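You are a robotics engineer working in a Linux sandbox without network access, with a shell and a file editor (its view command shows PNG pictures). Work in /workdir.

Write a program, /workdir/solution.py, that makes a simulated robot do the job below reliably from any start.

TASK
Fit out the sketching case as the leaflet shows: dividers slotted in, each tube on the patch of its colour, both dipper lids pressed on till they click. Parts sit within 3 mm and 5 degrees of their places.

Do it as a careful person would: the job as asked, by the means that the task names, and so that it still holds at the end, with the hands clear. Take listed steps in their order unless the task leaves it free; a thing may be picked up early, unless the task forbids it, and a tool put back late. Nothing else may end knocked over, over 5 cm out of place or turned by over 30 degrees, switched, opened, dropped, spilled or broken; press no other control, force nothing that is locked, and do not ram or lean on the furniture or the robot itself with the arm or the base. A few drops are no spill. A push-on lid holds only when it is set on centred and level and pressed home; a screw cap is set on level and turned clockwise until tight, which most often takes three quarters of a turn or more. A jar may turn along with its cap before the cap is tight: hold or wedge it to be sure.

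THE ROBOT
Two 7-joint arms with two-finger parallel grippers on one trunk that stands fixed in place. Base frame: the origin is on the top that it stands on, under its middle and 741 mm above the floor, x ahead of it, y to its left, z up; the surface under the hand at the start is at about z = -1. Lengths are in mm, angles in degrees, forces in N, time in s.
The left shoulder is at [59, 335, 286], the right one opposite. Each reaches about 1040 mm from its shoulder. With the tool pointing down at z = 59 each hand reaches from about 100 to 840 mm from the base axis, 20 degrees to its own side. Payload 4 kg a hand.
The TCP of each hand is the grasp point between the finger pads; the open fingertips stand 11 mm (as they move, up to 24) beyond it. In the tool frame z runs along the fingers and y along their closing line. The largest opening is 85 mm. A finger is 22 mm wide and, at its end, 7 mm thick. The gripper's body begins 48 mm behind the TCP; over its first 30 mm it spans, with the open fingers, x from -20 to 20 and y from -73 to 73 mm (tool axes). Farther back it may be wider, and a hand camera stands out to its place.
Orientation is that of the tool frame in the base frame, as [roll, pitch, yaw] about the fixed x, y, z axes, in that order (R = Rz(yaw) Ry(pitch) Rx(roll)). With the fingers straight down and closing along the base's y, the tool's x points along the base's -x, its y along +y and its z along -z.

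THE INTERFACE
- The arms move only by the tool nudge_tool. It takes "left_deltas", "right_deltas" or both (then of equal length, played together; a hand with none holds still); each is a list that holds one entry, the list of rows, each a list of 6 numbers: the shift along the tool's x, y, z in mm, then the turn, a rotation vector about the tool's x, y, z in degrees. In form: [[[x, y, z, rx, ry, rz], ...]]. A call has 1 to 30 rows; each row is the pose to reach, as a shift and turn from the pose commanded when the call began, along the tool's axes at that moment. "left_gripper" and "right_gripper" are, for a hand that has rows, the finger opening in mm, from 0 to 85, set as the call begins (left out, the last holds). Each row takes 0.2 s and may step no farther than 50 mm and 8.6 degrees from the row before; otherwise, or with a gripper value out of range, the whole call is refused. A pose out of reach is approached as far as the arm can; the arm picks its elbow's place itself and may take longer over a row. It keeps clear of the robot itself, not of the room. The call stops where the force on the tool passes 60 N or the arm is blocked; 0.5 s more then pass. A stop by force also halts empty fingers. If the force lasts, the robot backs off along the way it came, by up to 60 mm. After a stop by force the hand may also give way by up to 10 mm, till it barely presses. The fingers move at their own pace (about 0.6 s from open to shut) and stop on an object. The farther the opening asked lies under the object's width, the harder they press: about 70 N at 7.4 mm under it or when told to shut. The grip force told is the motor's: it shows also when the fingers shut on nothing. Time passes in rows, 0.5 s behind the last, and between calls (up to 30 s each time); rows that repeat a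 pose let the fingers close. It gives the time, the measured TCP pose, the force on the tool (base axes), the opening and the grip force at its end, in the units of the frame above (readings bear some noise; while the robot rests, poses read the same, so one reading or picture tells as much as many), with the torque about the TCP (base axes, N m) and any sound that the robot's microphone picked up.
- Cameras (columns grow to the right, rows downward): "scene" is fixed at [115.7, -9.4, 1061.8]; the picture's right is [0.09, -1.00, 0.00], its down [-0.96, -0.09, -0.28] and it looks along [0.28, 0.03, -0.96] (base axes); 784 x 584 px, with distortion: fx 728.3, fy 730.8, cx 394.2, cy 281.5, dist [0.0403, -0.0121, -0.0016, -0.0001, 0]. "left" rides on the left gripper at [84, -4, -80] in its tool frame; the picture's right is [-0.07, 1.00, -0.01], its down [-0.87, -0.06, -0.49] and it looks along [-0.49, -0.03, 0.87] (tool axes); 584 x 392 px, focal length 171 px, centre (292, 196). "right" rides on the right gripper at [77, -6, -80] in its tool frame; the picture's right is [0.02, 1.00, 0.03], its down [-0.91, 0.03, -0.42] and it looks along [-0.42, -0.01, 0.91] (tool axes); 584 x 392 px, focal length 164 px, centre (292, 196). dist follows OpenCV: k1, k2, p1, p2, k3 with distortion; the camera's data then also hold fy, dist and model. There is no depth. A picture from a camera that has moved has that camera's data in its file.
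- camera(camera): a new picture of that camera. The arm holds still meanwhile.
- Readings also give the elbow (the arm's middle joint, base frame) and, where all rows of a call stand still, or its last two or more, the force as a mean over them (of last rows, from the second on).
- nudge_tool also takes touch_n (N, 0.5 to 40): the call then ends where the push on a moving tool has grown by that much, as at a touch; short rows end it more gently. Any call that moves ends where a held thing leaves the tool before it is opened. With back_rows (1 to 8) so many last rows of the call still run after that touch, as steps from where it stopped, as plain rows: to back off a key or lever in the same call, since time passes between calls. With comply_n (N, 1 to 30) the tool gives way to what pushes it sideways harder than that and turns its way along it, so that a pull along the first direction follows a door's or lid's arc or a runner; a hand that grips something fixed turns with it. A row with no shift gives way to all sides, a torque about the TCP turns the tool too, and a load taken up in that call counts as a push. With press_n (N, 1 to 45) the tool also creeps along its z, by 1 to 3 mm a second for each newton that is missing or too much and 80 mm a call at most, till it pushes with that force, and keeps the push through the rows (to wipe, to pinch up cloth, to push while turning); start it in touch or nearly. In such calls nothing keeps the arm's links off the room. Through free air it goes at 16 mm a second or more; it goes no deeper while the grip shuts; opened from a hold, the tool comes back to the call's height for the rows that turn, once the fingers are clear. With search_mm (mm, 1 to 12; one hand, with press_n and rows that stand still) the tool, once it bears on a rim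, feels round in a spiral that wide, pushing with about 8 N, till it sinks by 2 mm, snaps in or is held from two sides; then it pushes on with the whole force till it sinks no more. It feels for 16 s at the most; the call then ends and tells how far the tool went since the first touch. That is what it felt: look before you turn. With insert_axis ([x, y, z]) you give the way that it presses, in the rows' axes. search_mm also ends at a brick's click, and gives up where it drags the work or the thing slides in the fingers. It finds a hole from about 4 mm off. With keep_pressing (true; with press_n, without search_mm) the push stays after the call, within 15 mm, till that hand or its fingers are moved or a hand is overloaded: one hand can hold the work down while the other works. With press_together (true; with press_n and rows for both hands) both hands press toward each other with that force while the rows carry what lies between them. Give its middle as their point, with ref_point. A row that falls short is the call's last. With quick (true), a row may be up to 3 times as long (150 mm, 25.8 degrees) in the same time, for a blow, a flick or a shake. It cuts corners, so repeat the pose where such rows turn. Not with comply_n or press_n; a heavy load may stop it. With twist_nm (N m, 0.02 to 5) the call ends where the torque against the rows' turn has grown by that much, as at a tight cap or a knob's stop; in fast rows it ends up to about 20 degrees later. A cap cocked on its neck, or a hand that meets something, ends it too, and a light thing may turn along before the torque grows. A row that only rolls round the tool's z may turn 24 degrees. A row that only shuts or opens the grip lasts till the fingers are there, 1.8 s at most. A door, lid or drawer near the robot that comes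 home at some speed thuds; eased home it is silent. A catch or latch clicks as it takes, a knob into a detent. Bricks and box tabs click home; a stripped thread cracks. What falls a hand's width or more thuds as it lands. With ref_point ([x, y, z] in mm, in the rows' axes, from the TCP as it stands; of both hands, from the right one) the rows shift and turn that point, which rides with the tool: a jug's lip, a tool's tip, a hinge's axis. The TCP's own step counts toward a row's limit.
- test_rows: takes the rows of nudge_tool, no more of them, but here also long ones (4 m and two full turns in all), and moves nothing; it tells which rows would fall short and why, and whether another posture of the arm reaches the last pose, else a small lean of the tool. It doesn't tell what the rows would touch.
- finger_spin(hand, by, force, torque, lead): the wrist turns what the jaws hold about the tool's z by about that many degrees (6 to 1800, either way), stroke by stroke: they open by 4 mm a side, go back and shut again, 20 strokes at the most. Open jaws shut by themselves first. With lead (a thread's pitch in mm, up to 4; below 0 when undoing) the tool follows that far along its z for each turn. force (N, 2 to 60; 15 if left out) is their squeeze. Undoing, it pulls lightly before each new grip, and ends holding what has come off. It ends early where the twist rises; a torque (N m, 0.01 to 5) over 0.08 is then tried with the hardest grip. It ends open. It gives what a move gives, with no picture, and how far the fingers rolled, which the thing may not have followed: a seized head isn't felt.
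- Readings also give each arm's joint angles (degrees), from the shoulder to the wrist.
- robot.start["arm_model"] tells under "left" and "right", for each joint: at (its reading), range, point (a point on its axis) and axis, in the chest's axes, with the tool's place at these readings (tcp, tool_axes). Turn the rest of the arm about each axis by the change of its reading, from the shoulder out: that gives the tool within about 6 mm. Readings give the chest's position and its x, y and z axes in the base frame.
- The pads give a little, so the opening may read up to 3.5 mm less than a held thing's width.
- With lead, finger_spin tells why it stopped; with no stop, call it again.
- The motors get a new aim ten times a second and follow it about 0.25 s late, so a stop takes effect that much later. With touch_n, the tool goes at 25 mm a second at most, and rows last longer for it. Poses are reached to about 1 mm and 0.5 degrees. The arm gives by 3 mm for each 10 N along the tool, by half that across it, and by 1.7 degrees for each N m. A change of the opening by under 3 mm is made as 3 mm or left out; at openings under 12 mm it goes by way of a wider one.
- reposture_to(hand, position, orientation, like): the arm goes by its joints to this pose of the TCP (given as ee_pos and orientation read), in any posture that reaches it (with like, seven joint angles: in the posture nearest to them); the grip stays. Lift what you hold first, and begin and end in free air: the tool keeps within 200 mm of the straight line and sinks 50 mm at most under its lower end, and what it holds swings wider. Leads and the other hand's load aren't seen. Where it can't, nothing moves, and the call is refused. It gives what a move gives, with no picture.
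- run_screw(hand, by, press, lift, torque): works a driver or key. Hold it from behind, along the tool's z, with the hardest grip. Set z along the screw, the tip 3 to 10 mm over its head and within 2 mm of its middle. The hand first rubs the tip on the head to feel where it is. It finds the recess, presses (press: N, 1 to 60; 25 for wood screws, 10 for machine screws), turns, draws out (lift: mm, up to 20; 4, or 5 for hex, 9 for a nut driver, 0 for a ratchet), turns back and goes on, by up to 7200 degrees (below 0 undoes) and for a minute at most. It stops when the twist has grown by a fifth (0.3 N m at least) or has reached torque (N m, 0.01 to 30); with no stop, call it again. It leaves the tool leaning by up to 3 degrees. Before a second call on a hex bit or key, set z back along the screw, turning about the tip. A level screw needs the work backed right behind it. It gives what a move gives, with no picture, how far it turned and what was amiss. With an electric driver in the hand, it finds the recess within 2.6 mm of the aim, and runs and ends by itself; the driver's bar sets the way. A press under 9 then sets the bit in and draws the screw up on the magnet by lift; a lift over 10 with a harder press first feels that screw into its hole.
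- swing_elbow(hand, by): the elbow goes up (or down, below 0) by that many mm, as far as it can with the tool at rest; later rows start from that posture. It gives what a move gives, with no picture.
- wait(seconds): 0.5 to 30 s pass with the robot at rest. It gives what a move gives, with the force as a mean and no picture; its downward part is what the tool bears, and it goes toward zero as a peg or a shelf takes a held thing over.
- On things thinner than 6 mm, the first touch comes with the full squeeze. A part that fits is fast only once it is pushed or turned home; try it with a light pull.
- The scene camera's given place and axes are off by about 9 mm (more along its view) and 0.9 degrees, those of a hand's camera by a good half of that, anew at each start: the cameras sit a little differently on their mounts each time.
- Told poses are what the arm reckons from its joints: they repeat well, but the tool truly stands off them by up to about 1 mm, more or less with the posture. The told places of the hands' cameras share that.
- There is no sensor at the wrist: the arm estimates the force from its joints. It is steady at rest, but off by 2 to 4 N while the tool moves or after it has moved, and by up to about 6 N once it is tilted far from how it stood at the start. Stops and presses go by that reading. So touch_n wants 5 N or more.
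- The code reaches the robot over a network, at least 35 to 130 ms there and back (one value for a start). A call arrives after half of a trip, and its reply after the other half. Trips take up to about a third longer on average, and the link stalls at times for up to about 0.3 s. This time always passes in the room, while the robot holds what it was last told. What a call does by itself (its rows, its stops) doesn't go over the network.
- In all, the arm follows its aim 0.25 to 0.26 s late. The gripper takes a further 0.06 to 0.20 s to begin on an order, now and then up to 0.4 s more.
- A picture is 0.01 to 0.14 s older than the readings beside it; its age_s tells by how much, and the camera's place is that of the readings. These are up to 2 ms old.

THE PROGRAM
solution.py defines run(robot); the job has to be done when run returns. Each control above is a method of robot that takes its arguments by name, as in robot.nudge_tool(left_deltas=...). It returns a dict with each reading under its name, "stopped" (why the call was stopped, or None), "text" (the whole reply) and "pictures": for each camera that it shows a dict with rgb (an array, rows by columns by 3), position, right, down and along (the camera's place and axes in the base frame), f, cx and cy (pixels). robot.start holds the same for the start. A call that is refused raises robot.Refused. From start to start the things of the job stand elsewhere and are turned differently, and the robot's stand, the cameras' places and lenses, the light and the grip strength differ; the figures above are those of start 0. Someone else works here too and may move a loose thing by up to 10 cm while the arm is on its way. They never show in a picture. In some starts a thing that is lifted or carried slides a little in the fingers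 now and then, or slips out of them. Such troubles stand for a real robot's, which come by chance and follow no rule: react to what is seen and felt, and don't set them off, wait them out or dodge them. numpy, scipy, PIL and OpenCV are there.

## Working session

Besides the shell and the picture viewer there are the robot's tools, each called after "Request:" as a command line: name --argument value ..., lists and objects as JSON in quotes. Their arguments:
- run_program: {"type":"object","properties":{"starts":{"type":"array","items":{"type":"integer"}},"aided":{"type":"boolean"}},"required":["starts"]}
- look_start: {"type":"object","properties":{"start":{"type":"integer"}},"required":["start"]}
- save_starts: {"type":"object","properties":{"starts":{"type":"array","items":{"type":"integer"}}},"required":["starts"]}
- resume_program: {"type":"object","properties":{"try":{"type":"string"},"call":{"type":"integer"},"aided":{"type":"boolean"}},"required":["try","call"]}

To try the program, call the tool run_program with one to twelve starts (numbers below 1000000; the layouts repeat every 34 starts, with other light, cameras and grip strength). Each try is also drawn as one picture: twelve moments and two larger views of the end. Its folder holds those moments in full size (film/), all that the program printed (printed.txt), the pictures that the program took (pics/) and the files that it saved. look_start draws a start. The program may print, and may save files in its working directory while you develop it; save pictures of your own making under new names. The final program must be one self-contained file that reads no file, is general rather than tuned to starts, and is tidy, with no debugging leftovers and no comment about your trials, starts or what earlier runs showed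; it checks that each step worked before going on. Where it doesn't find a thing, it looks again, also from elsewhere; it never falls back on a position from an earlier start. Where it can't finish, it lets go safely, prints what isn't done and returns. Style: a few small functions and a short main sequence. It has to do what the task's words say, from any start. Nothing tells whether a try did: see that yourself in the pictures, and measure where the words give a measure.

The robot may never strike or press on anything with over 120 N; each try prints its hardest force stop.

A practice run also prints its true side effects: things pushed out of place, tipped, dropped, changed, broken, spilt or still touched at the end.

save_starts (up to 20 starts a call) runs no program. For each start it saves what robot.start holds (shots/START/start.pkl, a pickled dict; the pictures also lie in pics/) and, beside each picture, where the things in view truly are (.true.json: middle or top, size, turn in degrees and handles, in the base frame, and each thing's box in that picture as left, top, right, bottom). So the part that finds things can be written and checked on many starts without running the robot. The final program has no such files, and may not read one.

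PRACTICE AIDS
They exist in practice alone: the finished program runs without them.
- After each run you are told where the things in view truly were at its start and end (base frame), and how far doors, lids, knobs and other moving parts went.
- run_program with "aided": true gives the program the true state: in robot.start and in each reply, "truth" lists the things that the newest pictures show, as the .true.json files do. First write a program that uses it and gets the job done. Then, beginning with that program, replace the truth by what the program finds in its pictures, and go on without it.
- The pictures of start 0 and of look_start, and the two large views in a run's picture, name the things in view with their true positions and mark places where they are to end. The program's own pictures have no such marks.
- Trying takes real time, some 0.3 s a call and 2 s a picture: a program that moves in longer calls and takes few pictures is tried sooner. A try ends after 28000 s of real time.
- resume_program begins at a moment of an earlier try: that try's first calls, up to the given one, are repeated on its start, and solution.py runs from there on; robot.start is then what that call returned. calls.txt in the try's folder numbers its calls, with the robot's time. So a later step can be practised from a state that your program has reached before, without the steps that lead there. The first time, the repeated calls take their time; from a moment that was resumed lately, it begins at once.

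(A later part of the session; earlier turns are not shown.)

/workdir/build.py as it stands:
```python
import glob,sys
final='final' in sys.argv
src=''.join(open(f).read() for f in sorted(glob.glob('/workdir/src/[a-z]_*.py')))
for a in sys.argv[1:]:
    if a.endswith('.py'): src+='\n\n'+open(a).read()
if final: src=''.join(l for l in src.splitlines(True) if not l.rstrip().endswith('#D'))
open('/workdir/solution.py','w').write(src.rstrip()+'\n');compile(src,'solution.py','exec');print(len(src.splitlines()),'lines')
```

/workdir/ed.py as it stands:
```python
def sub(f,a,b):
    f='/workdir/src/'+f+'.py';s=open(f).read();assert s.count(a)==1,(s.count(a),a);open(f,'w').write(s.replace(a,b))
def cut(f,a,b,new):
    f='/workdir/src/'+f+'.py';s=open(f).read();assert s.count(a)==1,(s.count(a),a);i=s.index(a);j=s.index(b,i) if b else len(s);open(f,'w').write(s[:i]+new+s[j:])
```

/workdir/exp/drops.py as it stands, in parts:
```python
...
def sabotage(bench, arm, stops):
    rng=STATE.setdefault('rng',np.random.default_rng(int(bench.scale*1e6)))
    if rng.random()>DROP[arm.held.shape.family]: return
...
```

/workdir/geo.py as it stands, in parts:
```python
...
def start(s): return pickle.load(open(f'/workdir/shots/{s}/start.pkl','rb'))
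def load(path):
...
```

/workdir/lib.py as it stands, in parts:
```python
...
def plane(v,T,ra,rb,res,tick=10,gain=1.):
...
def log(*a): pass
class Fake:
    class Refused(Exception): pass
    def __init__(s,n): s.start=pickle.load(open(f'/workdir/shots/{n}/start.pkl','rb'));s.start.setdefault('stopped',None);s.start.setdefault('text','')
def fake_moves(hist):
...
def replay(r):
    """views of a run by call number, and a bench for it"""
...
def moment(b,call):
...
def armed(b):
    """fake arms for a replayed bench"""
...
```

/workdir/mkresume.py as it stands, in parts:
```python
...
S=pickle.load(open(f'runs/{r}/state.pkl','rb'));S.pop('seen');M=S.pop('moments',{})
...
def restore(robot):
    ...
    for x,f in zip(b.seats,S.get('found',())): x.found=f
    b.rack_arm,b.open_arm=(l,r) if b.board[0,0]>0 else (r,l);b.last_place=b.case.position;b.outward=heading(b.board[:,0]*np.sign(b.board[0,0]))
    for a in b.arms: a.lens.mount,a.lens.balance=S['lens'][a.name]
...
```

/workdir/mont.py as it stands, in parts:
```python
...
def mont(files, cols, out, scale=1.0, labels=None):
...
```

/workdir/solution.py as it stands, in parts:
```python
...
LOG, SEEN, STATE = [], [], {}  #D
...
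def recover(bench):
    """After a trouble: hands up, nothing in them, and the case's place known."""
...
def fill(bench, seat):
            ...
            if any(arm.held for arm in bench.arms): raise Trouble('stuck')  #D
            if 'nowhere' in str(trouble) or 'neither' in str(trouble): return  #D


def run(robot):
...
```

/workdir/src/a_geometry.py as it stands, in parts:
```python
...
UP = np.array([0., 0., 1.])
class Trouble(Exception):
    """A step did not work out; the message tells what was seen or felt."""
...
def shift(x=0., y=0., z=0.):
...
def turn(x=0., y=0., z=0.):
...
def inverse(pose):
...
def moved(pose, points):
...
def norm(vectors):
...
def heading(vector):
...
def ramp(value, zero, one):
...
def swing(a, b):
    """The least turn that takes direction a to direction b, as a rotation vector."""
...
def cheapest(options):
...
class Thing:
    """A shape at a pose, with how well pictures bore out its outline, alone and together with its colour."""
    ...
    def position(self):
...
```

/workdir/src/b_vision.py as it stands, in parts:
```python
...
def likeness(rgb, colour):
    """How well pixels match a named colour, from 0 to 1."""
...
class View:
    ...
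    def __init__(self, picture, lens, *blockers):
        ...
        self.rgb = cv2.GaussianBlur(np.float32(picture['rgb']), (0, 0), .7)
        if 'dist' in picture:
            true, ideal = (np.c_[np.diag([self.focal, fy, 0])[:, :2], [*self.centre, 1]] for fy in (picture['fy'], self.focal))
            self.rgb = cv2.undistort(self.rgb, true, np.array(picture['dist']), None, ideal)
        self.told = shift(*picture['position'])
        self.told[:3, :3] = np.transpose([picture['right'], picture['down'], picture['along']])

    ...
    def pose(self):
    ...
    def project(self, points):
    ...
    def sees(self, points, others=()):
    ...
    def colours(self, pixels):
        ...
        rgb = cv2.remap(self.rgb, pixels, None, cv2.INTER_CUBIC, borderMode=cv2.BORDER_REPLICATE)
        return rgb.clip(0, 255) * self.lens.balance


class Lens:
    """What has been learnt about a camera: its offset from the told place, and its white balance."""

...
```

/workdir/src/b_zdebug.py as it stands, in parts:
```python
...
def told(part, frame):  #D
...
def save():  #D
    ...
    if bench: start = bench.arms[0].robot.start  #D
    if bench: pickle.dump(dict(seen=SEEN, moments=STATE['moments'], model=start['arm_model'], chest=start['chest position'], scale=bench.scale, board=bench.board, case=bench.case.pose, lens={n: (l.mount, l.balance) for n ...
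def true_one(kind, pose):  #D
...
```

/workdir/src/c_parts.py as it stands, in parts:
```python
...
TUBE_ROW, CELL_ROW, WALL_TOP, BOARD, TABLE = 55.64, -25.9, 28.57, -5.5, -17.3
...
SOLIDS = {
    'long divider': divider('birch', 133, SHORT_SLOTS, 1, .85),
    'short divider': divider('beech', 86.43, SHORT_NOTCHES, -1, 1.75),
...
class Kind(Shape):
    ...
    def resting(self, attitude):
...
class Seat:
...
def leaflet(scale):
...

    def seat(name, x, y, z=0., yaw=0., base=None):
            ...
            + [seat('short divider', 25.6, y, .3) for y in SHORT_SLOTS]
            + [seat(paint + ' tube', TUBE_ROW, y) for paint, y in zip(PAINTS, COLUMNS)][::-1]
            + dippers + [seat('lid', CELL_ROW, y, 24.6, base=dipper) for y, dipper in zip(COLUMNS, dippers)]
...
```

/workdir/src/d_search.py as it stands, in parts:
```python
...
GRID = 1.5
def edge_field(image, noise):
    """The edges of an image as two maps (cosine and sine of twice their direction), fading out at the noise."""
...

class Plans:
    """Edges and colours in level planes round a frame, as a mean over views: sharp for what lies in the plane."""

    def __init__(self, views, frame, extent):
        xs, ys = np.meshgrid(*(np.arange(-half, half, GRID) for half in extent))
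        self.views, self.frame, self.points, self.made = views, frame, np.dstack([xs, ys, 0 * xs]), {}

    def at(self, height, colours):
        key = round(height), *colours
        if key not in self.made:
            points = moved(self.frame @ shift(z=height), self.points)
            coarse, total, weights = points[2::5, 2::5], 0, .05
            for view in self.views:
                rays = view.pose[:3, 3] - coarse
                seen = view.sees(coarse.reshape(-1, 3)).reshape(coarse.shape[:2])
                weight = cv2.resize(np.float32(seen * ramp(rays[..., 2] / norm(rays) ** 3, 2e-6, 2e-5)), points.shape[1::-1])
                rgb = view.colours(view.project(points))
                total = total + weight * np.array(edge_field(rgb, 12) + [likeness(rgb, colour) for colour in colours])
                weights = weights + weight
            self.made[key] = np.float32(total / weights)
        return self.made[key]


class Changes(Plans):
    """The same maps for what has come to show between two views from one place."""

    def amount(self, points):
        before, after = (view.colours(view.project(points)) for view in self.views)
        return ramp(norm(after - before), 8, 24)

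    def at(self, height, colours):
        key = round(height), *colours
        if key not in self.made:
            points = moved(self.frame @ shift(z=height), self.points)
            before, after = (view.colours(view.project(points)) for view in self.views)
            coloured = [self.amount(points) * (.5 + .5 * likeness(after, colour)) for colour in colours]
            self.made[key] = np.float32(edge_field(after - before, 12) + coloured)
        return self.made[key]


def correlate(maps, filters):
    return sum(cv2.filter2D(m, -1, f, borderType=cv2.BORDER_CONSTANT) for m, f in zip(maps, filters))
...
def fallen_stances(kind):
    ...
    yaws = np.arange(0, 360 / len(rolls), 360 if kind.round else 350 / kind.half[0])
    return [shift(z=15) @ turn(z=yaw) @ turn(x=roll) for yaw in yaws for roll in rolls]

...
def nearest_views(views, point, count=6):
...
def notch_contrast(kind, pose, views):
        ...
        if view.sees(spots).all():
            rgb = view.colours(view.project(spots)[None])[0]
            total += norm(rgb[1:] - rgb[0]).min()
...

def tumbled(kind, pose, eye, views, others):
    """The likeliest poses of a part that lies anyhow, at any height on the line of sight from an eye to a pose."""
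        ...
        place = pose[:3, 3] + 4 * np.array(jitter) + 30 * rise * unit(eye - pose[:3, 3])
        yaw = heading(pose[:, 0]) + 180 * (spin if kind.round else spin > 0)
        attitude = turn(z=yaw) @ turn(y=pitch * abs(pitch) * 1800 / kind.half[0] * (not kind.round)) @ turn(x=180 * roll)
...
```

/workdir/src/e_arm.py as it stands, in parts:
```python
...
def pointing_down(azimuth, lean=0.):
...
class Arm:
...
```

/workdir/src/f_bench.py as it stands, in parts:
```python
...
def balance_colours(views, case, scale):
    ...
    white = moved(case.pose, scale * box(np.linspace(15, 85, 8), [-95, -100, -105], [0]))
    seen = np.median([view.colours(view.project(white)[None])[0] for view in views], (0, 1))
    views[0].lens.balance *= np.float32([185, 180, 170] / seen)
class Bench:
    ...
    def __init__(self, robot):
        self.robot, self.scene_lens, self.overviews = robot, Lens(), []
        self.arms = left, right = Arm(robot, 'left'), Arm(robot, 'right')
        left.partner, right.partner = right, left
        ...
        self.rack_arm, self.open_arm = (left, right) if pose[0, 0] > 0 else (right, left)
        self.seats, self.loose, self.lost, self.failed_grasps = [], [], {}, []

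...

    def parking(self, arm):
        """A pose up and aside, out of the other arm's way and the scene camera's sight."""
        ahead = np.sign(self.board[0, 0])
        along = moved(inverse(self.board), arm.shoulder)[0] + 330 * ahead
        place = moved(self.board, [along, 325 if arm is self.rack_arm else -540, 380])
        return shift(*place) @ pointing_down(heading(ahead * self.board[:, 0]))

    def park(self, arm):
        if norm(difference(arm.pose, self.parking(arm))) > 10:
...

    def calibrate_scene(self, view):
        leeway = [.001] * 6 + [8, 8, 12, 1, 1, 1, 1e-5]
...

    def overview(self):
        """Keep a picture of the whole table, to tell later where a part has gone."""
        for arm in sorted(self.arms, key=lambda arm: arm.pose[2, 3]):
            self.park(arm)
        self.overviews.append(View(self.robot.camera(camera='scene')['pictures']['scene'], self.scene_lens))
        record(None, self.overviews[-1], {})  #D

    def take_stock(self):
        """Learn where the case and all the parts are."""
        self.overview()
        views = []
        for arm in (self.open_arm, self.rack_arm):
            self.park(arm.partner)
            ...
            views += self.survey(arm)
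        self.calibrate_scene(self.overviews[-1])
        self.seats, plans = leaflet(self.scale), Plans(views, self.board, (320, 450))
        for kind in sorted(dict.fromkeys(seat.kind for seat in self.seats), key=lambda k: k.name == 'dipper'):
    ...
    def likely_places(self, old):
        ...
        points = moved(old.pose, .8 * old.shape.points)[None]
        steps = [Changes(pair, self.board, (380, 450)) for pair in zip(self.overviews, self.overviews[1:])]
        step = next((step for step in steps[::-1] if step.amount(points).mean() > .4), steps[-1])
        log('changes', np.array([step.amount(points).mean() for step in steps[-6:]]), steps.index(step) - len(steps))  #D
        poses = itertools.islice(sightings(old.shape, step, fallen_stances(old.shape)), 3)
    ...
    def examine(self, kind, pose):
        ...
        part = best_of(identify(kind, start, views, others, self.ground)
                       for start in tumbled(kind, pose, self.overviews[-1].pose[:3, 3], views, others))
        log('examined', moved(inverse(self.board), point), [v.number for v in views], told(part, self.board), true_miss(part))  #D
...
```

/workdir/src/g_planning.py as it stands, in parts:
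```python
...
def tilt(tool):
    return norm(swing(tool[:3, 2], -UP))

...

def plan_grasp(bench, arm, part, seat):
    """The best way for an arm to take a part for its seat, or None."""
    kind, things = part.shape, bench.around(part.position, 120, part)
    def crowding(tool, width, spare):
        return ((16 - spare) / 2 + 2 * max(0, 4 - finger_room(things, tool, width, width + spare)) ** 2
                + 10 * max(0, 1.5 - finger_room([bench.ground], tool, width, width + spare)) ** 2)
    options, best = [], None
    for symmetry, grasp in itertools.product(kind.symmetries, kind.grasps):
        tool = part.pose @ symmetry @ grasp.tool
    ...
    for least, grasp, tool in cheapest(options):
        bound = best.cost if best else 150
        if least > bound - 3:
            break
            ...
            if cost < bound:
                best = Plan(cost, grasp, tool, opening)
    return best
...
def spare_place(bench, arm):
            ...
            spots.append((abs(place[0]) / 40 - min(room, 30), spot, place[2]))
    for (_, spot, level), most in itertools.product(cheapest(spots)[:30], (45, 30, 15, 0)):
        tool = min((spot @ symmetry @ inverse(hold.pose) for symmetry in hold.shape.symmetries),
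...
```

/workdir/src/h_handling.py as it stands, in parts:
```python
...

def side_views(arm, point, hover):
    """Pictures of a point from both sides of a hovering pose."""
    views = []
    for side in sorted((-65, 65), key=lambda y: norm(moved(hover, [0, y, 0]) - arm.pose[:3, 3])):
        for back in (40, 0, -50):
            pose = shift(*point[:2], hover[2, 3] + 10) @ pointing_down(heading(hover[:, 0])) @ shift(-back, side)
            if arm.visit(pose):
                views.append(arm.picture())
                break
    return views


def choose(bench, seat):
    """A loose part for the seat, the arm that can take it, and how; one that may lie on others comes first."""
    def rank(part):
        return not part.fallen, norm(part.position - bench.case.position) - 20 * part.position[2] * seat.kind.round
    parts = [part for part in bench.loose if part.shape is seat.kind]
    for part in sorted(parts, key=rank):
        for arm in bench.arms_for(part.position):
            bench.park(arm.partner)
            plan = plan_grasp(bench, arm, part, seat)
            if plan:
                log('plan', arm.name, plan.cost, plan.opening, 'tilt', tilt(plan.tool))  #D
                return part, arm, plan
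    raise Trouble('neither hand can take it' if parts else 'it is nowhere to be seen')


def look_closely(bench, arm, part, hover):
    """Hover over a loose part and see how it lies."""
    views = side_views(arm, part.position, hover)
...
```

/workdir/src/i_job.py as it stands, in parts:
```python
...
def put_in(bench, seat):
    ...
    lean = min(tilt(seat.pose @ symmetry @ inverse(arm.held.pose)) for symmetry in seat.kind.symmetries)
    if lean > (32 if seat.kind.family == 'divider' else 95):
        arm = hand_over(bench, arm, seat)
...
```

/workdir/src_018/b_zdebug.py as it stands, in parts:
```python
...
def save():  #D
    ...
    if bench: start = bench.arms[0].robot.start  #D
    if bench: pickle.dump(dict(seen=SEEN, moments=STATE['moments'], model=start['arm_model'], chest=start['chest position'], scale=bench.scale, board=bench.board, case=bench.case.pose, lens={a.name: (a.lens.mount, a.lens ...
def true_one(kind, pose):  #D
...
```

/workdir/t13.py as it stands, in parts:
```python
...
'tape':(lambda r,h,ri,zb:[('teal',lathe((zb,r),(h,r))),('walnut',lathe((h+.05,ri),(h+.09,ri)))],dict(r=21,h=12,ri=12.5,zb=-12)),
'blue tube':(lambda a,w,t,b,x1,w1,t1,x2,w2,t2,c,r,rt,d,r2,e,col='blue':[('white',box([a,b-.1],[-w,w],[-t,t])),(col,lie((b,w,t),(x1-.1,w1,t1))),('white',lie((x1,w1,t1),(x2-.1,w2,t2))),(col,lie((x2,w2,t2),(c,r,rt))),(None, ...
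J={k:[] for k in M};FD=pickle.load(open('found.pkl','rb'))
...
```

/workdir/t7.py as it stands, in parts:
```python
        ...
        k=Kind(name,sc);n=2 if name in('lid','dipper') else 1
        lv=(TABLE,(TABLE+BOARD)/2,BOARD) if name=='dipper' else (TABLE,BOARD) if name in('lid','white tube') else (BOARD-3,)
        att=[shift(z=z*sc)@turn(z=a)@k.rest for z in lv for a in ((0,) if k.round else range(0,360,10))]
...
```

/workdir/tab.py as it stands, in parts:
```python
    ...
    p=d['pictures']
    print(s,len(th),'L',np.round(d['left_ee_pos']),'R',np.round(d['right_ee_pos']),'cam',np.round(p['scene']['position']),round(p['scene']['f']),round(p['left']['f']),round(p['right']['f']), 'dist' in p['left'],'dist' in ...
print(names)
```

View /workdir/v/s.png

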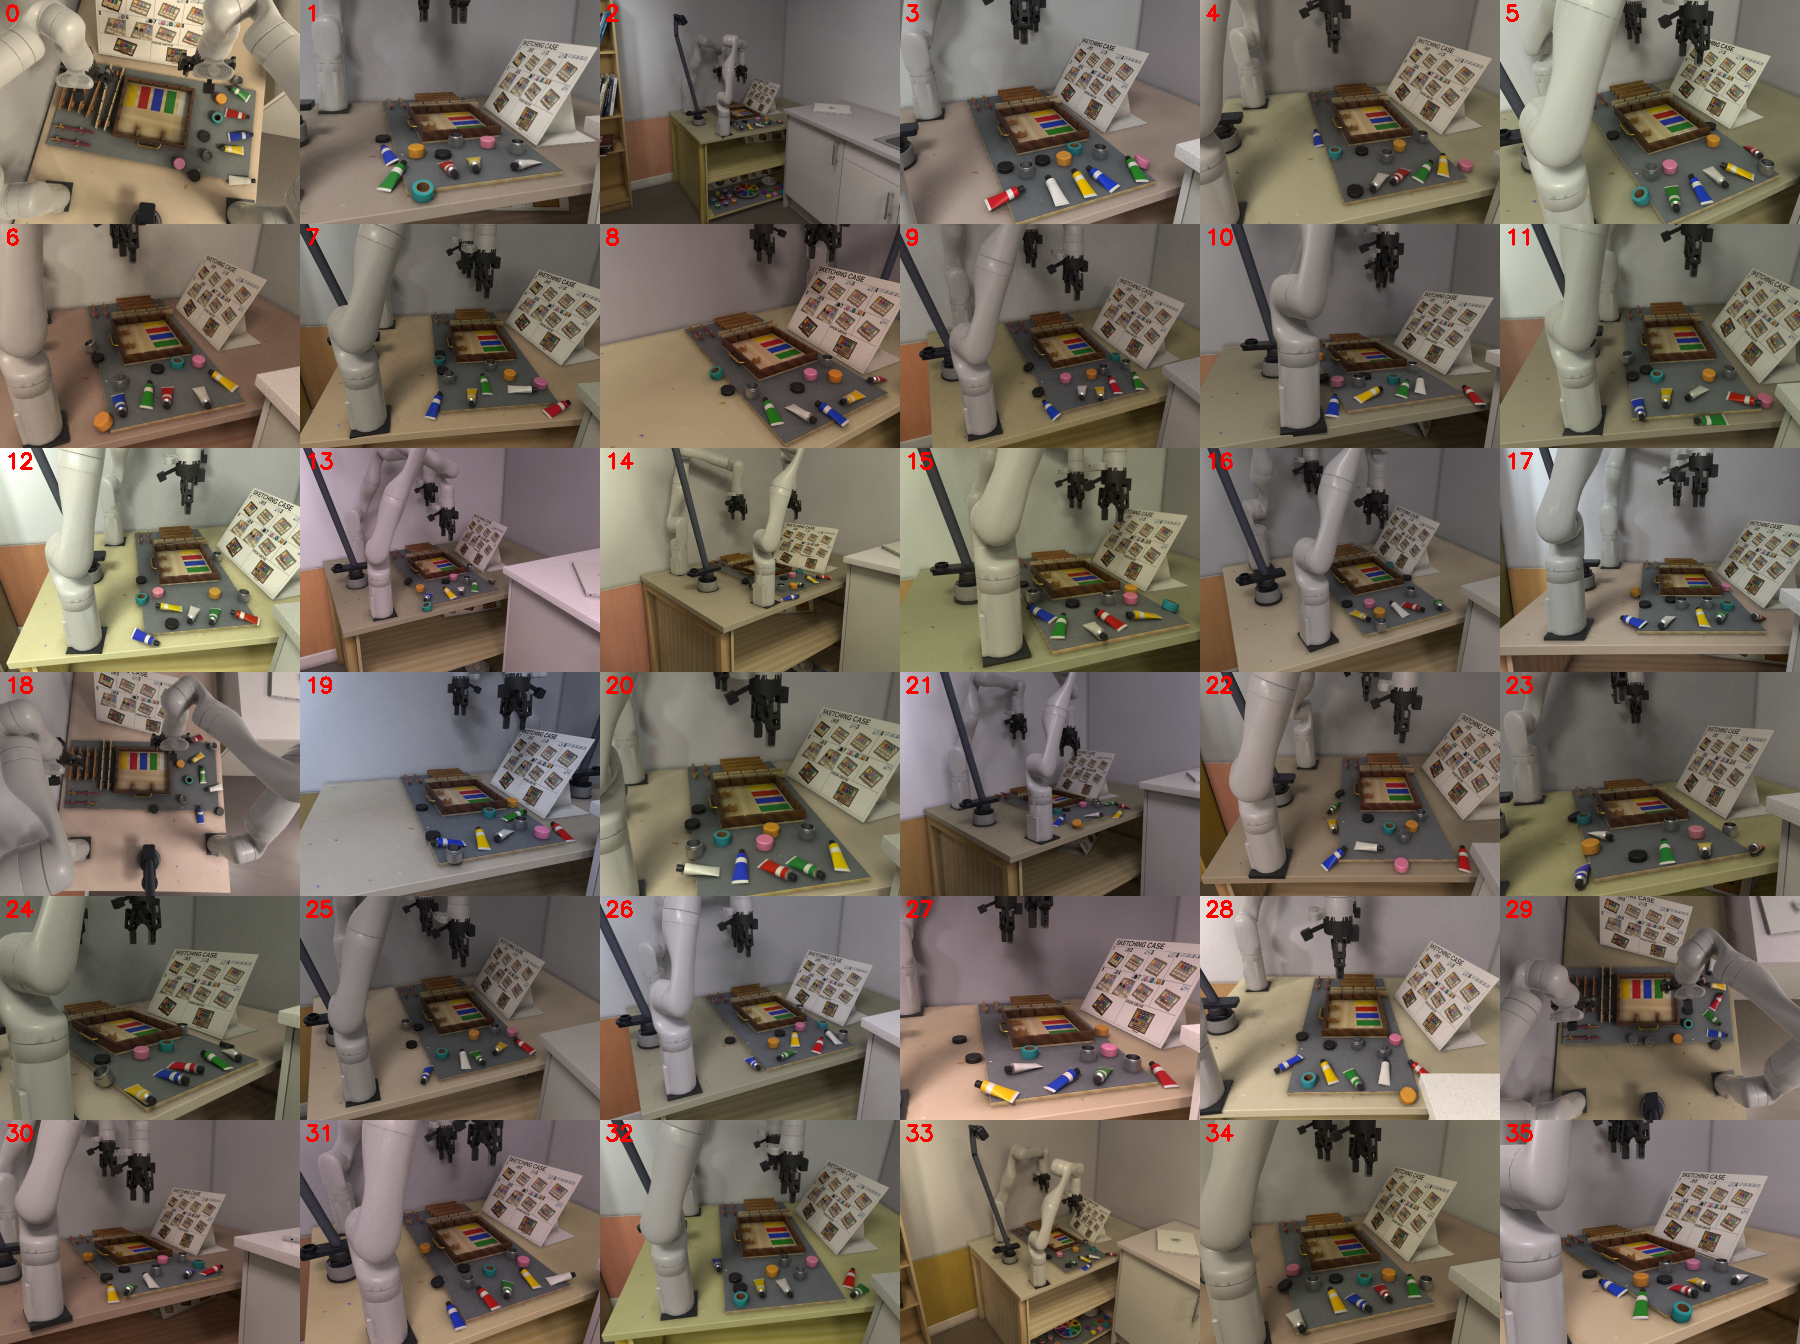

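```bash
cd /workdir && python3 - <<'E'
from ed import *
cut('b_vision',"        if 'dist' in picture:","        self.told = shift","")
cut('d_search',"class Plans:","def correlate",'''class Plans:
    """Edges and colours in level planes round a frame, as a mean over views: sharp for what lies in the plane."""
    NEARNESS = 2e-6, 2e-5  # solid angles of a square mm at which a view counts not at all, and in full

    def __init__(self, views, frame, extent):
        xs, ys = np.meshgrid(*(np.arange(-half, half, GRID) for half in extent))
        self.views, self.frame, self.points, self.made = views, frame, np.dstack([xs, ys, 0 * xs]), {}

    def maps(self, view, points, colours):
        rgb = view.colours(view.project(points))
        return edge_field(rgb, 12) + [likeness(rgb, colour) for colour in colours]

    def at(self, height, colours):
        key = round(height), *colours
        if key not in self.made:
            points = moved(self.frame @ shift(z=height), self.points)
            coarse, total, weights = points[2::5, 2::5], 0, .05
            for view in self.views:
                rays = view.pose[:3, 3] - coarse
                seen = view.sees(coarse.reshape(-1, 3)).reshape(coarse.shape[:2])
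                weight = cv2.resize(np.float32(seen * ramp(rays[..., 2] / norm(rays) ** 3, *self.NEARNESS)), points.shape[1::-1])
                total, weights = total + weight * np.array(self.maps(view, points, colours)), weights + weight
            self.made[key] = np.float32(total / weights)
        return self.made[key]


class Changes(Plans):
    """The same maps for what has come to show since earlier views from the same places."""
    NEARNESS = 0, 5e-6

    def __init__(self, earlier, views, frame, extent):
        super().__init__(views, frame, extent)
        self.earlier = dict(zip(views, earlier))

    def change(self, view, points):
        return view.colours(view.project(points)) - view.colours_of(self.earlier[view], points)

    def amount(self, points):
        return max(ramp(norm(self.change(view, points)), 8, 24).mean() for view in self.views)

    def maps(self, view, points, colours):
        change, rgb = self.change(view, points), view.colours(view.project(points))
        return edge_field(change, 8) + [ramp(norm(change), 8, 24) * (.5 + .5 * likeness(rgb, colour)) for colour in colours]


''')
sub('d_search',"view.colours(view.project(points)) - view.colours_of(self.earlier[view], points)","view.shows(points) - self.earlier[view].shows(points)")
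sub('d_search',"change, rgb = self.change(view, points), view.colours(view.project(points))","change, rgb = self.change(view, points), view.shows(points)")
sub('d_search',"rgb = view.colours(view.project(points))","rgb = view.shows(points)")
sub('d_search',"view.colours(view.project(spots)[None])[0]","view.shows(spots[None])[0]")
sub('f_bench',"view.colours(view.project(white)[None])[0]","view.shows(white[None])[0]")
sub('b_vision',"        return rgb.clip(0, 255) * self.lens.balance\n","""        return rgb.clip(0, 255) * self.lens.balance

    def shows(self, points):
        return self.colours(self.project(points))
""")
sub('d_search',"    return [shift(z=15) @ turn(z=yaw) @ turn(x=roll) for yaw in yaws for roll in rolls]","    return [shift(z=z) @ turn(z=yaw) @ turn(x=roll) for z in (-6, 7, 20, 33) for yaw in yaws for roll in rolls]")
cut('d_search',"def tumbled(","        yaw = heading",'''def tumbled(kind, pose, views, others):
    """The likeliest poses of a part that lies anyhow, near a pose."""
    parts = []
    for *jitter, spin, pitch, roll in np.random.default_rng(0).uniform(-1, 1, (500, 6)):
        place = pose[:3, 3] + np.multiply(jitter, [6, 8, 16])
''')
sub('f_bench',"tumbled(kind, pose, self.overviews[-1].pose[:3, 3], views, others)","tumbled(kind, pose, views, others)")
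sub('f_bench',"        self.robot, self.scene_lens, self.overviews = robot, Lens(), []\n","")
sub('f_bench',"self.seats, self.loose, self.lost, self.failed_grasps = [], [], {}, []","self.seats, self.loose, self.lost, self.failed_grasps, self.overviews = [], [], {}, [], []")
cut('f_bench',"    def calibrate_scene","    def take_stock",'''    def overview(self):
        """Keep pictures of the whole table from both parked hands, to tell later where a part has gone."""
        for arm in sorted(self.arms, key=lambda arm: arm.pose[2, 3]):
            self.park(arm)
        self.overviews.append([arm.picture() for arm in self.arms])

''')
sub('f_bench',"        self.overview()\n        views = []\n","        views = []\n")
sub('f_bench',"        self.calibrate_scene(self.overviews[-1])\n","")
sub('f_bench',"[Changes(pair, self.board,","[Changes(*pair, self.board,")
sub('f_bench',"step.amount(points).mean() > .4","step.amount(points) > .4")
sub('f_bench',"step.amount(points).mean() for","step.amount(points) for")
cut('f_bench',"    def parking","    def park(",'''    def parking(self, arm):
        """A pose up and aside, out of the other arm's way, from which the hand's camera overlooks the table."""
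        ahead = np.sign(self.board[0, 0])
        place = moved(self.board, [-40 - 70 * ahead, 325 if arm is self.rack_arm else -500, 340])
        return shift(*place) @ pointing_down(heading(ahead * self.board[:, 0]))

''')
sub('b_zdebug',"lens={n: (l.mount, l.balance) for n, l in [('scene', bench.scene_lens)] + [(a.name, a.lens) for a in bench.arms]}","lens={a.name: (a.lens.mount, a.lens.balance) for a in bench.arms}")
E
grep -n "def park" -A8 src_018/f_bench.py; python3 - <<'E'
import json,glob
print({('dist' in json.load(open(f))) for f in glob.glob('/workdir/shots/*/pics/000_[lr]*t.json')})
print(sorted(round(json.load(open(f))['f']) for f in glob.glob('/workdir/shots/*/pics/000_[lr]*t.json'))[::8])
E
```

```text
49:    def park(self, arm):
50-        """Take an arm up and aside, out of the other one's way."""
51-        along = moved(inverse(self.board), arm.shoulder)[0] + 350 * np.sign(self.board[0, 0])
52-        place = moved(self.board, [along, 310 if arm is self.rack_arm else -400, 320])
53-        if norm(place - arm.pose[:3, 3]) > 10:
54-            arm.travel(shift(*place) @ pointing_down(self.outward))
55-
56-    def calibrate(self, arm):
57-        """Look at the empty case from all sides, to learn its place and size and how the camera sits."""
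{False}
[156, 158, 160, 164, 166, 168, 171, 175, 177, 183, 186, 189, 192, 196]
```

```bash
cd /workdir && python3 - <<'E'
from ed import *
cut('f_bench',"        ahead = np.sign(self.board[0, 0])","    def park(",'''        place = moved(self.board, [0, 325 if arm is self.rack_arm else -500, 340])
        return shift(*place) @ pointing_down(heading(self.board[0, 0] * self.board[:, 0]))

''')
cut('h_handling',"def side_views","def look_closely",'''def side_views(arm, point, hover):
    """Pictures of a point from both sides of a hovering pose."""
    views, upright = [], shift(*point[:2], hover[2, 3] + 10) @ pointing_down(heading(hover[:, 0]))
    for side in sorted((-65, 65), key=lambda y: norm(moved(hover, [0, y, 0]) - arm.pose[:3, 3])):
        steps = [shift(*upright[:3, :3] @ [-back, side, 0]) for back in (40, 0, -50)]
        if any(arm.visit(step @ pose) for pose in (upright, shift(z=25) @ hover, shift(z=70) @ hover) for step in steps):
            views.append(arm.picture())
    return views or arm.look(point, 200, heading(hover[:, 0]) + 90, -30)


def choose(bench, seat):
    """A loose part for the seat, the arm that takes it best, and how; one that may lie on others comes first."""
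    def rank(part):
        return not part.fallen, norm(part.position - bench.case.position) - 20 * part.position[2] * seat.kind.round
    parts = [part for part in bench.loose if part.shape is seat.kind]
    for part in sorted(parts, key=rank):
        best, bound = None, 150
        for arm in bench.arms_for(part.position):
            bench.park(arm.partner)
            plan = plan_grasp(bench, arm, part, seat, bound)
            if plan:
                log('plan', arm.name, plan.cost, plan.opening, 'tilt', tilt(plan.tool))  #D
                best, bound = (part, arm, plan), plan.cost - 22
        if best:
            return best
    raise Trouble('neither hand can take it' if parts else 'it is nowhere to be seen')


''')
sub('g_planning',"def plan_grasp(bench, arm, part, seat):\n    \"\"\"The best way for an arm to take a part for its seat, or None.","def plan_grasp(bench, arm, part, seat, bound=150):\n    \"\"\"The best way for an arm to take a part for its seat, or None if all cost more than the bound.")
sub('g_planning',"        bound = best.cost if best else 150\n","")
sub('g_planning',"best = Plan(cost, grasp, tool, opening)","best, bound = Plan(cost, grasp, tool, opening), cost")
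E
time timeout 570 python3 t15.py 2>&1 | cut -c1-260
```

```text
018_start1  greR27 t9  bluR28 t9  22s  104
018_start3  greR51S t3  25s  103
018_start5  greR28 t15  tapL19 t6  29s  105
018_start8  redL28 t5  31s  112
018_start12  bluR55S t22  23s  113
016_start14  whiR55S t20  greR40 t5  bluR41 t28  dipL3* t0  36s  111
016_start16  yelL34* t16  33s  105
016_start15  short divider:neither hand can take it  whiR29 t13  greL22 t7  bluL27* t15  redR28 t15  60s  110
016_start17  whiR27 t5  bluL35* t2  lidL0 t0  30s  100
016_start18  whiR34 t16  bluR38 t19  redR44 t1  lidL20 t11  31s  104
017_start20  whiL22 t6  bluR28 t17  28s  101
016_start21  greR29 t15  bluR36 t11  yelR97S t22  spoR34 t30  32s  105
016_start22  greR28 t15  bluR36 t11  yelL30 t12  26s  106
016_start23  bluR62S t21  27s  104
016_start25  whiR25 t8  bluR58S t14  22s  99
018_start26  whiR26 t8  bluL39 t9  20s  101
016_start27  redR28* t11  yelR33 t15  lidR25 t14  21s  110
real	4m20.820s
user	8m25.436s
sys	0m0.181s
```

```bash
cd /workdir && cat > t26.py <<'E'
from lib import *
from t15 import latest
R=latest();ims=[]
for k,name in ((15,'short divider'),(21,'yellow tube'),(23,'blue tube'),(25,'blue tube'),(12,'blue tube'),(14,'white tube'),(3,'green tube'),(18,'red tube')):
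    b=replay(R[k]);armed(moment(b,min(b.S['moments'])))
    for a in b.arms: b.park(a)
    part=max((p for p in b.loose if p.shape.name==name),key=lambda p:p.position[1])
    print(k,told(part,b.board),b.scale)
    V=nearest_views([b.V[n] for n in b.N[:29]],part.position,2)
    ims.append(plane(V[0],shift(*part.position)@turn(z=-90)@turn(x=180),(-100,100),(-100,100),.7,0,1.2))
    if k==15:
        for a in b.arms:
          for g in part.shape.usual_grasps:
            t=part.pose@g.tool
            for op in (g.hold.width+g.spare+6,):
                ok=[a.posture(p,m,op) is not None for p in (t,hover_pose(b,t)) for m in (6,0)]
                if ok[1] and g.cost<12: print(a.name,round(g.cost,1),swing(-UP,t[:3,2])[:2].round(),round(heading(t[:,0])),ok,round(finger_room(b.around(part.position,120,part),t,g.hold.width,op),1))
mont(ims,4,'v/s.png',1)
E
python3 t26.py | head -40
```

```text
15 short divider [ 30.3 380.4  12.2] yaw -179.9 tilt [-7.1  0.1] support 0.00 1.0345887307836517
left 11.0 [11. 15.] 3 [False, True, True, True] 4.1
left 6.0 [11.  0.] 1 [True, True, True, True] 7.0
left 6.0 [11.  0.] -179 [True, True, True, True] 7.0
left 11.0 [11. 15.] -177 [False, True, True, True] 4.1
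left 8.0 [11.  0.] 1 [True, True, True, True] 7.0
left 8.0 [11.  0.] -179 [True, True, True, True] 7.0
left 10.0 [11.  0.] 1 [True, True, True, True] 7.0
left 10.0 [11.  0.] -179 [True, True, True, True] 7.0
21 yellow tube [  63.1 -393.3   -7.1] yaw 15.9 tilt [-4.6 -9. ] support 0.00 0.9653690910438909
23 blue tube [-217.2 -351.4   -8.7] yaw -100.0 tilt [ -7.4 -19.3] support 0.00 0.9842948320526109
25 blue tube [-224.5 -345.9   -6.4] yaw -117.0 tilt [-15.  -22.3] support 0.00 0.9997705026385452
12 blue tube [-189.9 -388.4   -5.3] yaw -38.5 tilt [ 24.1 -20.4] support 0.00 0.9699137731869394
14 white tube [-211.9 -198.7   -5.7] yaw 110.3 tilt [ 11.8 -27. ] support 0.00 0.9628028519005317
3 green tube [ 145.8 -339.4    3.1] yaw 76.4 tilt [9.4 6.4] support 0.00 1.0228169725615197
18 red tube [ 191.8 -288.    -2.8] yaw 125.4 tilt [12.3 10.6] support 0.00 1.010276775148006
```

View /workdir/v/s.png

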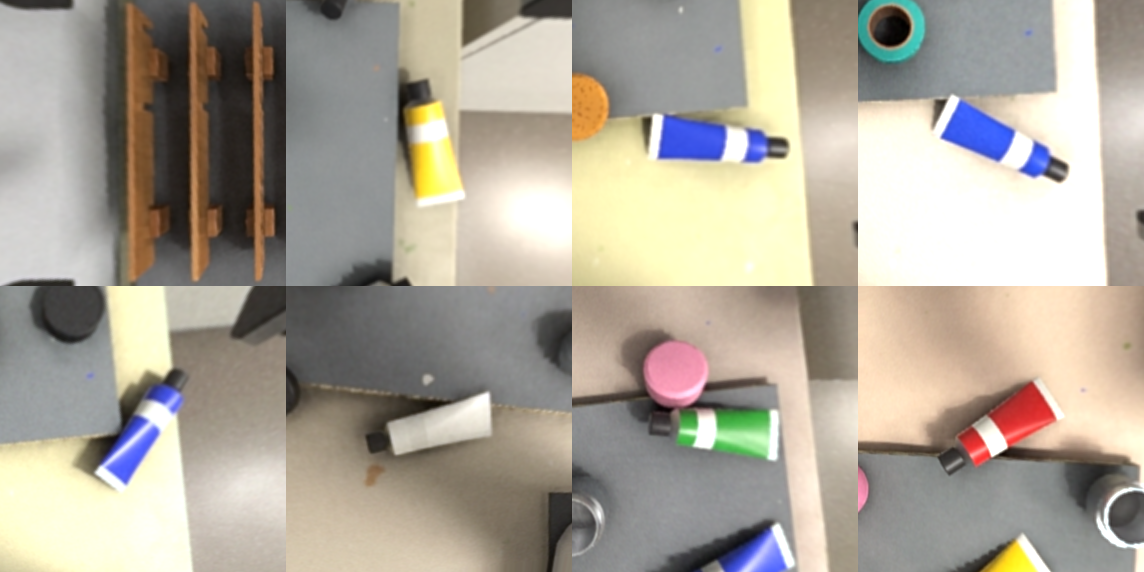

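```bash
cd /workdir && python3 - <<'E'
from ed import *
sub('g_planning',"""                + 10 * max(0, 1.5 - finger_room([bench.ground], tool, width, width + spare)) ** 2)
""","""                + 10 * max(0, 1.5 - finger_room([bench.ground], tool, width, width + spare)) ** 2
                + 8 * max(0, 8 - finger_room([arm.room], tool, width + spare)))
""")
sub('c_parts',"seat(paint + ' tube', TUBE_ROW, y)","seat(paint + ' tube', TUBE_ROW - .6, y)")
E
timeout 570 python3 t15.py 15 2>&1 | cut -c1-260
python3 - <<'E'
s=open('/workdir/mkresume.py').read()
s=s.replace("b.last_place=b.case.position;b.outward=heading(b.board[:,0]*np.sign(b.board[0,0]))","b.lost={K[n]:Thing(K[n],p) for n,p in S.get('lost',{}).items()};b.failed_grasps=[];b.overviews=[]")
open('/workdir/mkresume.py','w').write(s)
E
python3 build.py; ls exp
```

```text
016_start15  whiR29 t13  greL22 t7  bluL27* t15  redR28 t15  38s  115
1739 lines
drops.py
lid.py
probe.py
state.py
```

```bash
cd /workdir && cat > t27.py <<'E'
from lib import *
from t15 import latest
from multiprocessing import Pool
R=latest()
def one(k):
    b=replay(R[k]);armed(moment(b,min(b.S['moments'])));b.loose=[];out=[]
    for name,att,xy in (('short divider',turn(z=30)@turn(x=90),(50,0)),('short divider',turn(z=100)@turn(x=-90),(0,-250)),('long divider',turn(z=60)@turn(x=90),(0,-260)),('long divider',turn(x=180),(0,-260)),('dipper',turn(x=90),(0,-250)),('dipper',turn(z=130)@turn(x=90),(0,-250)),('dipper',turn(x=180),(0,-250)),('lid',turn(x=180),(0,-250)),('soap',turn(x=90),(0,-250)),('tape',turn(y=90),(0,-250))):
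        seat=next(s for s in b.seats if s.kind.name==name);K=seat.kind;t=time.time();line=name
        b.loose=[Thing(K,b.board@shift(*xy,BOARD*(xy[1]<0))@K.resting(att))]
        try:
            for a in b.arms: a.held=None;b.park(a)
            part,arm,(cost,g,tool,op)=choose(b,seat);b.loose=[]
            arm.opening=op;arm.travel(hover_pose(b,tool),2);arm.held=g.hold;arm.opening=g.hold.width;arm.move(above(b,tool,g.hold,55))
            lean=min(tilt(seat.pose@s@inverse(g.hold.pose)) for s in K.symmetries);line+=' %s c%d t%d w%d lean%d'%(arm.name[0],cost,tilt(tool),g.hold.width,lean)
            if lean>(32 if K.family=='divider' else 95):
                g2,rel,P=plan_hand_over(b,arm,seat);line+=' HO giver t%d taker t%d c%d gap%d %s'%(tilt(P),tilt(P@rel),g2.cost,hands_gap(rel,g.hold.width,g2.hold.width),moved(inverse(b.board),P[:3,3]).round())
                arm.travel(P);tk=arm.partner;tk.opening=g2.hold.width+16;h=P@rel@shift(z=-HOVER);line+=' v%d'%sum(tk.visit(h@shift(-20,s,-30),2) for s in (-50,50));tk.travel(h,2);tk.move(P@rel);tk.held=g2.hold;arm.held=None;arm.move(arm.pose@shift(z=-70));b.park(arm);carry(b,tk,seat)
            elif way_in(b,arm,seat,g.hold,tool)[1] is None:
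                T=spare_place(b,arm);line+=' aside t%d part tilt %d'%(tilt(T),norm(swing((T@g.hold.pose)[:3,2],UP)))
        except Trouble as e: line+=' '+str(e)
        out.append(line+' %ds'%(time.time()-t))
    print(k,*out,sep='\n  ')
Pool(2).map(one,[int(a) for a in sys.argv[1:]],1)
E
timeout 570 python3 t27.py 1 8 15
```

```text
8
  short divider l c79 t0 w22 lean90 HO giver t45 taker t45 c0 gap43 [-40.   0. 100.] v2 2s
  short divider l c74 t0 w22 lean89 HO giver t45 taker t44 c9 gap15 [-40.   0. 100.] v2 1s
  long divider l c74 t0 w22 lean89 HO giver t45 taker t44 c2 gap48 [-40.   0. 100.] v2 3s
  long divider l c54 t0 w3 lean0 there is no place to set it down 11s
  dipper l c53 t0 w39 lean90 aside t29 part tilt 60 3s
  dipper l c52 t0 w39 lean90 aside t30 part tilt 60 3s
  dipper l c52 t0 w39 lean0 there is no place to set it down 8s
  lid l c52 t0 w41 lean0 there is no place to set it down 2s
  soap l c53 t0 w41 lean90 aside t45 part tilt 45 7s
  tape l c52 t0 w41 lean89 aside t15 part tilt 105 7s
1
  short divider r c80 t0 w21 lean90 HO giver t45 taker t45 c0 gap42 [-40.  -0. 100.] v2 1s
  short divider r c76 t0 w21 lean89 HO giver t45 taker t44 c9 gap15 [-40.  -0. 100.] v2 1s
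  long divider r c76 t0 w21 lean90 HO giver t45 taker t45 c2 gap48 [-40.  -0. 100.] v2 1s
  long divider r c54 t0 w3 lean0 there is no place to set it down 5s
  dipper r c53 t0 w39 lean90 aside t29 part tilt 60 2s
  dipper r c52 t0 w39 lean90 aside t44 part tilt 45 2s
  dipper r c52 t0 w39 lean0 there is no place to set it down 5s
  lid r c52 t0 w41 lean0 there is no place to set it down 1s
  soap r c53 t0 w40 lean90 aside t45 part tilt 45 4s
  tape r c52 t0 w40 lean89 aside t29 part tilt 120 4s
15
  short divider r c79 t0 w23 lean90 HO giver t52 taker t45 c0 gap45 [-40.   0. 100.] v2 1s
  short divider r c67 t0 w23 lean89 HO giver t59 taker t29 c9 gap16 [-40.   0. 100.] v2 1s
  long divider r c67 t0 w23 lean90 HO giver t45 taker t45 c2 gap52 [-40.   0. 100.] v2 3s
  long divider r c54 t0 w3 lean0 there is no place to set it down 9s
  dipper r c53 t0 w41 lean90 aside t30 part tilt 60 2s
  dipper r c52 t0 w41 lean90 aside t0 part tilt 90 2s
  dipper r c52 t0 w41 lean0 there is no place to set it down 5s
  lid r c52 t0 w43 lean0 there is no place to set it down 2s
  soap r c53 t0 w43 lean90 aside t44 part tilt 45 5s
  tape r c52 t0 w43 lean89 aside t0 part tilt 90 4s
```

```bash
cd /workdir && python3 - <<'E'
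from ed import *
sub('g_planning',"    return norm(swing(tool[:3, 2], -UP))","    return np.degrees(np.arctan2(norm(tool[:2, 2]), -tool[2, 2]))")
sub('g_planning',"for (_, spot, level), most in itertools.product(cheapest(spots)[:30], (45, 30, 15, 0)):","for most, (_, spot, level) in itertools.product((45, 30, 15, 0), cheapest(spots)[:30]):")
sub('i_job',"if lean > (32 if seat.kind.family == 'divider' else 95):","if lean > (60 if seat.kind.round else 32) and seat.kind.family not in ('tube', 'brush'):")
E
sed -i "s/if lean>(32 if K.family=='divider' else 95):/if lean>(60 if K.round else 32):/" t27.py; timeout 570 python3 t27.py 1 8
```

```text
multiprocessing.pool.RemoteTraceback: 
"""
Traceback (most recent call last):
  File "/workdir/t27.py", line 17, in one
    arm.travel(P);tk=arm.partner;tk.opening=g2.hold.width+16;h=P@rel@shift(z=-HOVER);line+=' v%d'%sum(tk.visit(h@shift(-20,s,-30),2) for s in (-50,50));tk.travel(h,2);tk.move(P@rel);tk.held=g2.hold;arm.held=None;arm.move(arm.pose@shift(z=-70));b.park(arm);carry(b,tk,seat)
                                                                                                                                                                                                                                                                ~~~~~^^^^^^^^^^^
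  File "/workdir/src/h_handling.py", line 186, in carry
    target = way_in(bench, arm, seat.on_base(), arm.held, arm.pose)[1]
                                ~~~~~~~~~~~~^^
  File "/workdir/src/c_parts.py", line 169, in on_base
    return Seat(self.kind, shift(*(self.base.found - self.pose)[:2, 3]) @ self.pose) if self.base else self
                                   ~~~~~~~~~~~~~~~~^~~~~~~~~~~
TypeError: unsupported operand type(s) for -: 'NoneType' and 'float'
"""

The above exception was the direct cause of the following exception:

Traceback (most recent call last):
  File "/workdir/t27.py", line 23, in <module>
    Pool(2).map(one,[int(a) for a in sys.argv[1:]],1)
    ~~~~~~~~~~~^^^^^^^^^^^^^^^^^^^^^^^^^^^^^^^^^^^^^^
TypeError: unsupported operand type(s) for -: 'NoneType' and 'float'
```

```bash
cd /workdir && sed -i "s/^        try:/        if seat.base: seat.base.found=seat.base.pose\n        try:/" t27.py; timeout 570 python3 t27.py 1 8 2>&1 | grep -v divider.*lean[89] | tail -20; python3 build.py exp/drops.py
```

```text
1
  long divider r c54 t0 w3 lean180 HO giver t90 taker t90 c0 gap14 [-40.  -0. 150.] the arm has no free way there 7s
  dipper r c53 t0 w39 lean90 HO giver t45 taker t45 c0 gap8 [ -40. -220.  100.] v2 2s
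  dipper r c52 t0 w39 lean90 HO giver t45 taker t44 c0 gap8 [ -40. -220.  100.] v1 2s
  dipper r c52 t0 w39 lean180 HO giver t90 taker t90 c0 gap8 [ -40. -220.  100.] v1 5s
  lid r c52 t0 w41 lean180 HO giver t90 taker t90 c0 gap9 [ -40. -220.  100.] v1 2s
  soap r c53 t0 w40 lean90 HO giver t45 taker t44 c0 gap9 [ -40. -220.  100.] v1 4s
  tape r c52 t0 w40 lean89 HO giver t45 taker t44 c0 gap9 [ -40. -220.  100.] v1 5s
8
  long divider l c54 t0 w3 lean180 HO giver t90 taker t90 c0 gap15 [ -40. -220.  150.] v2 12s
  dipper l c53 t0 w39 lean90 HO giver t45 taker t45 c0 gap8 [ -40. -220.  100.] v2 4s
  dipper l c52 t0 w39 lean90 HO giver t45 taker t45 c0 gap8 [ -40. -220.  100.] v2 3s
  dipper l c52 t0 w39 lean180 HO giver t90 taker t75 c5 gap8 [ -40. -220.  150.] v2 19s
  lid l c52 t0 w41 lean180 HO giver t90 taker t75 c5 gap9 [ -40. -220.  150.] v2 13s
  soap l c53 t0 w41 lean90 HO giver t45 taker t44 c0 gap9 [ -40. -220.  100.] v1 8s
  tape l c52 t0 w41 lean89 HO giver t45 taker t44 c0 gap9 [ -40. -220.  100.] v1 8s
1754 lines
```

```bash
cd /workdir && python3 - <<'E'
from ed import *
sub('i_job',"            if 'nowhere' in str(trouble) or 'neither' in str(trouble): return  #D\n","""            if 'nowhere' in str(trouble) or 'neither' in str(trouble): return  #D
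        except Exception as e: import traceback; log(traceback.format_exc()); print('CRASH', repr(e)[:80]); recover(bench); return  #D
""")
E
cat > mkdrops.py <<'E'
"""python3 mkdrops.py starts... : builds solution.py with drops injected at these starts"""
import sys,pickle,os
keys=[list(map(float,pickle.load(open(f'shots/{n}/start.pkl','rb'))['left_ee_pos'])) for n in sys.argv[1:]]
s=open('exp/drops.py').read().replace("    rng=STATE","    if not any(norm(np.subtract(arm.robot.start['left_ee_pos'],k))<1 for k in %r): return\n    rng=STATE"%keys)
open('exp/drops_at.py','w').write(s);os.system('python3 build.py exp/drops_at.py')
E
python3 mkdrops.py 1 3
```

```text
1756 lines
```

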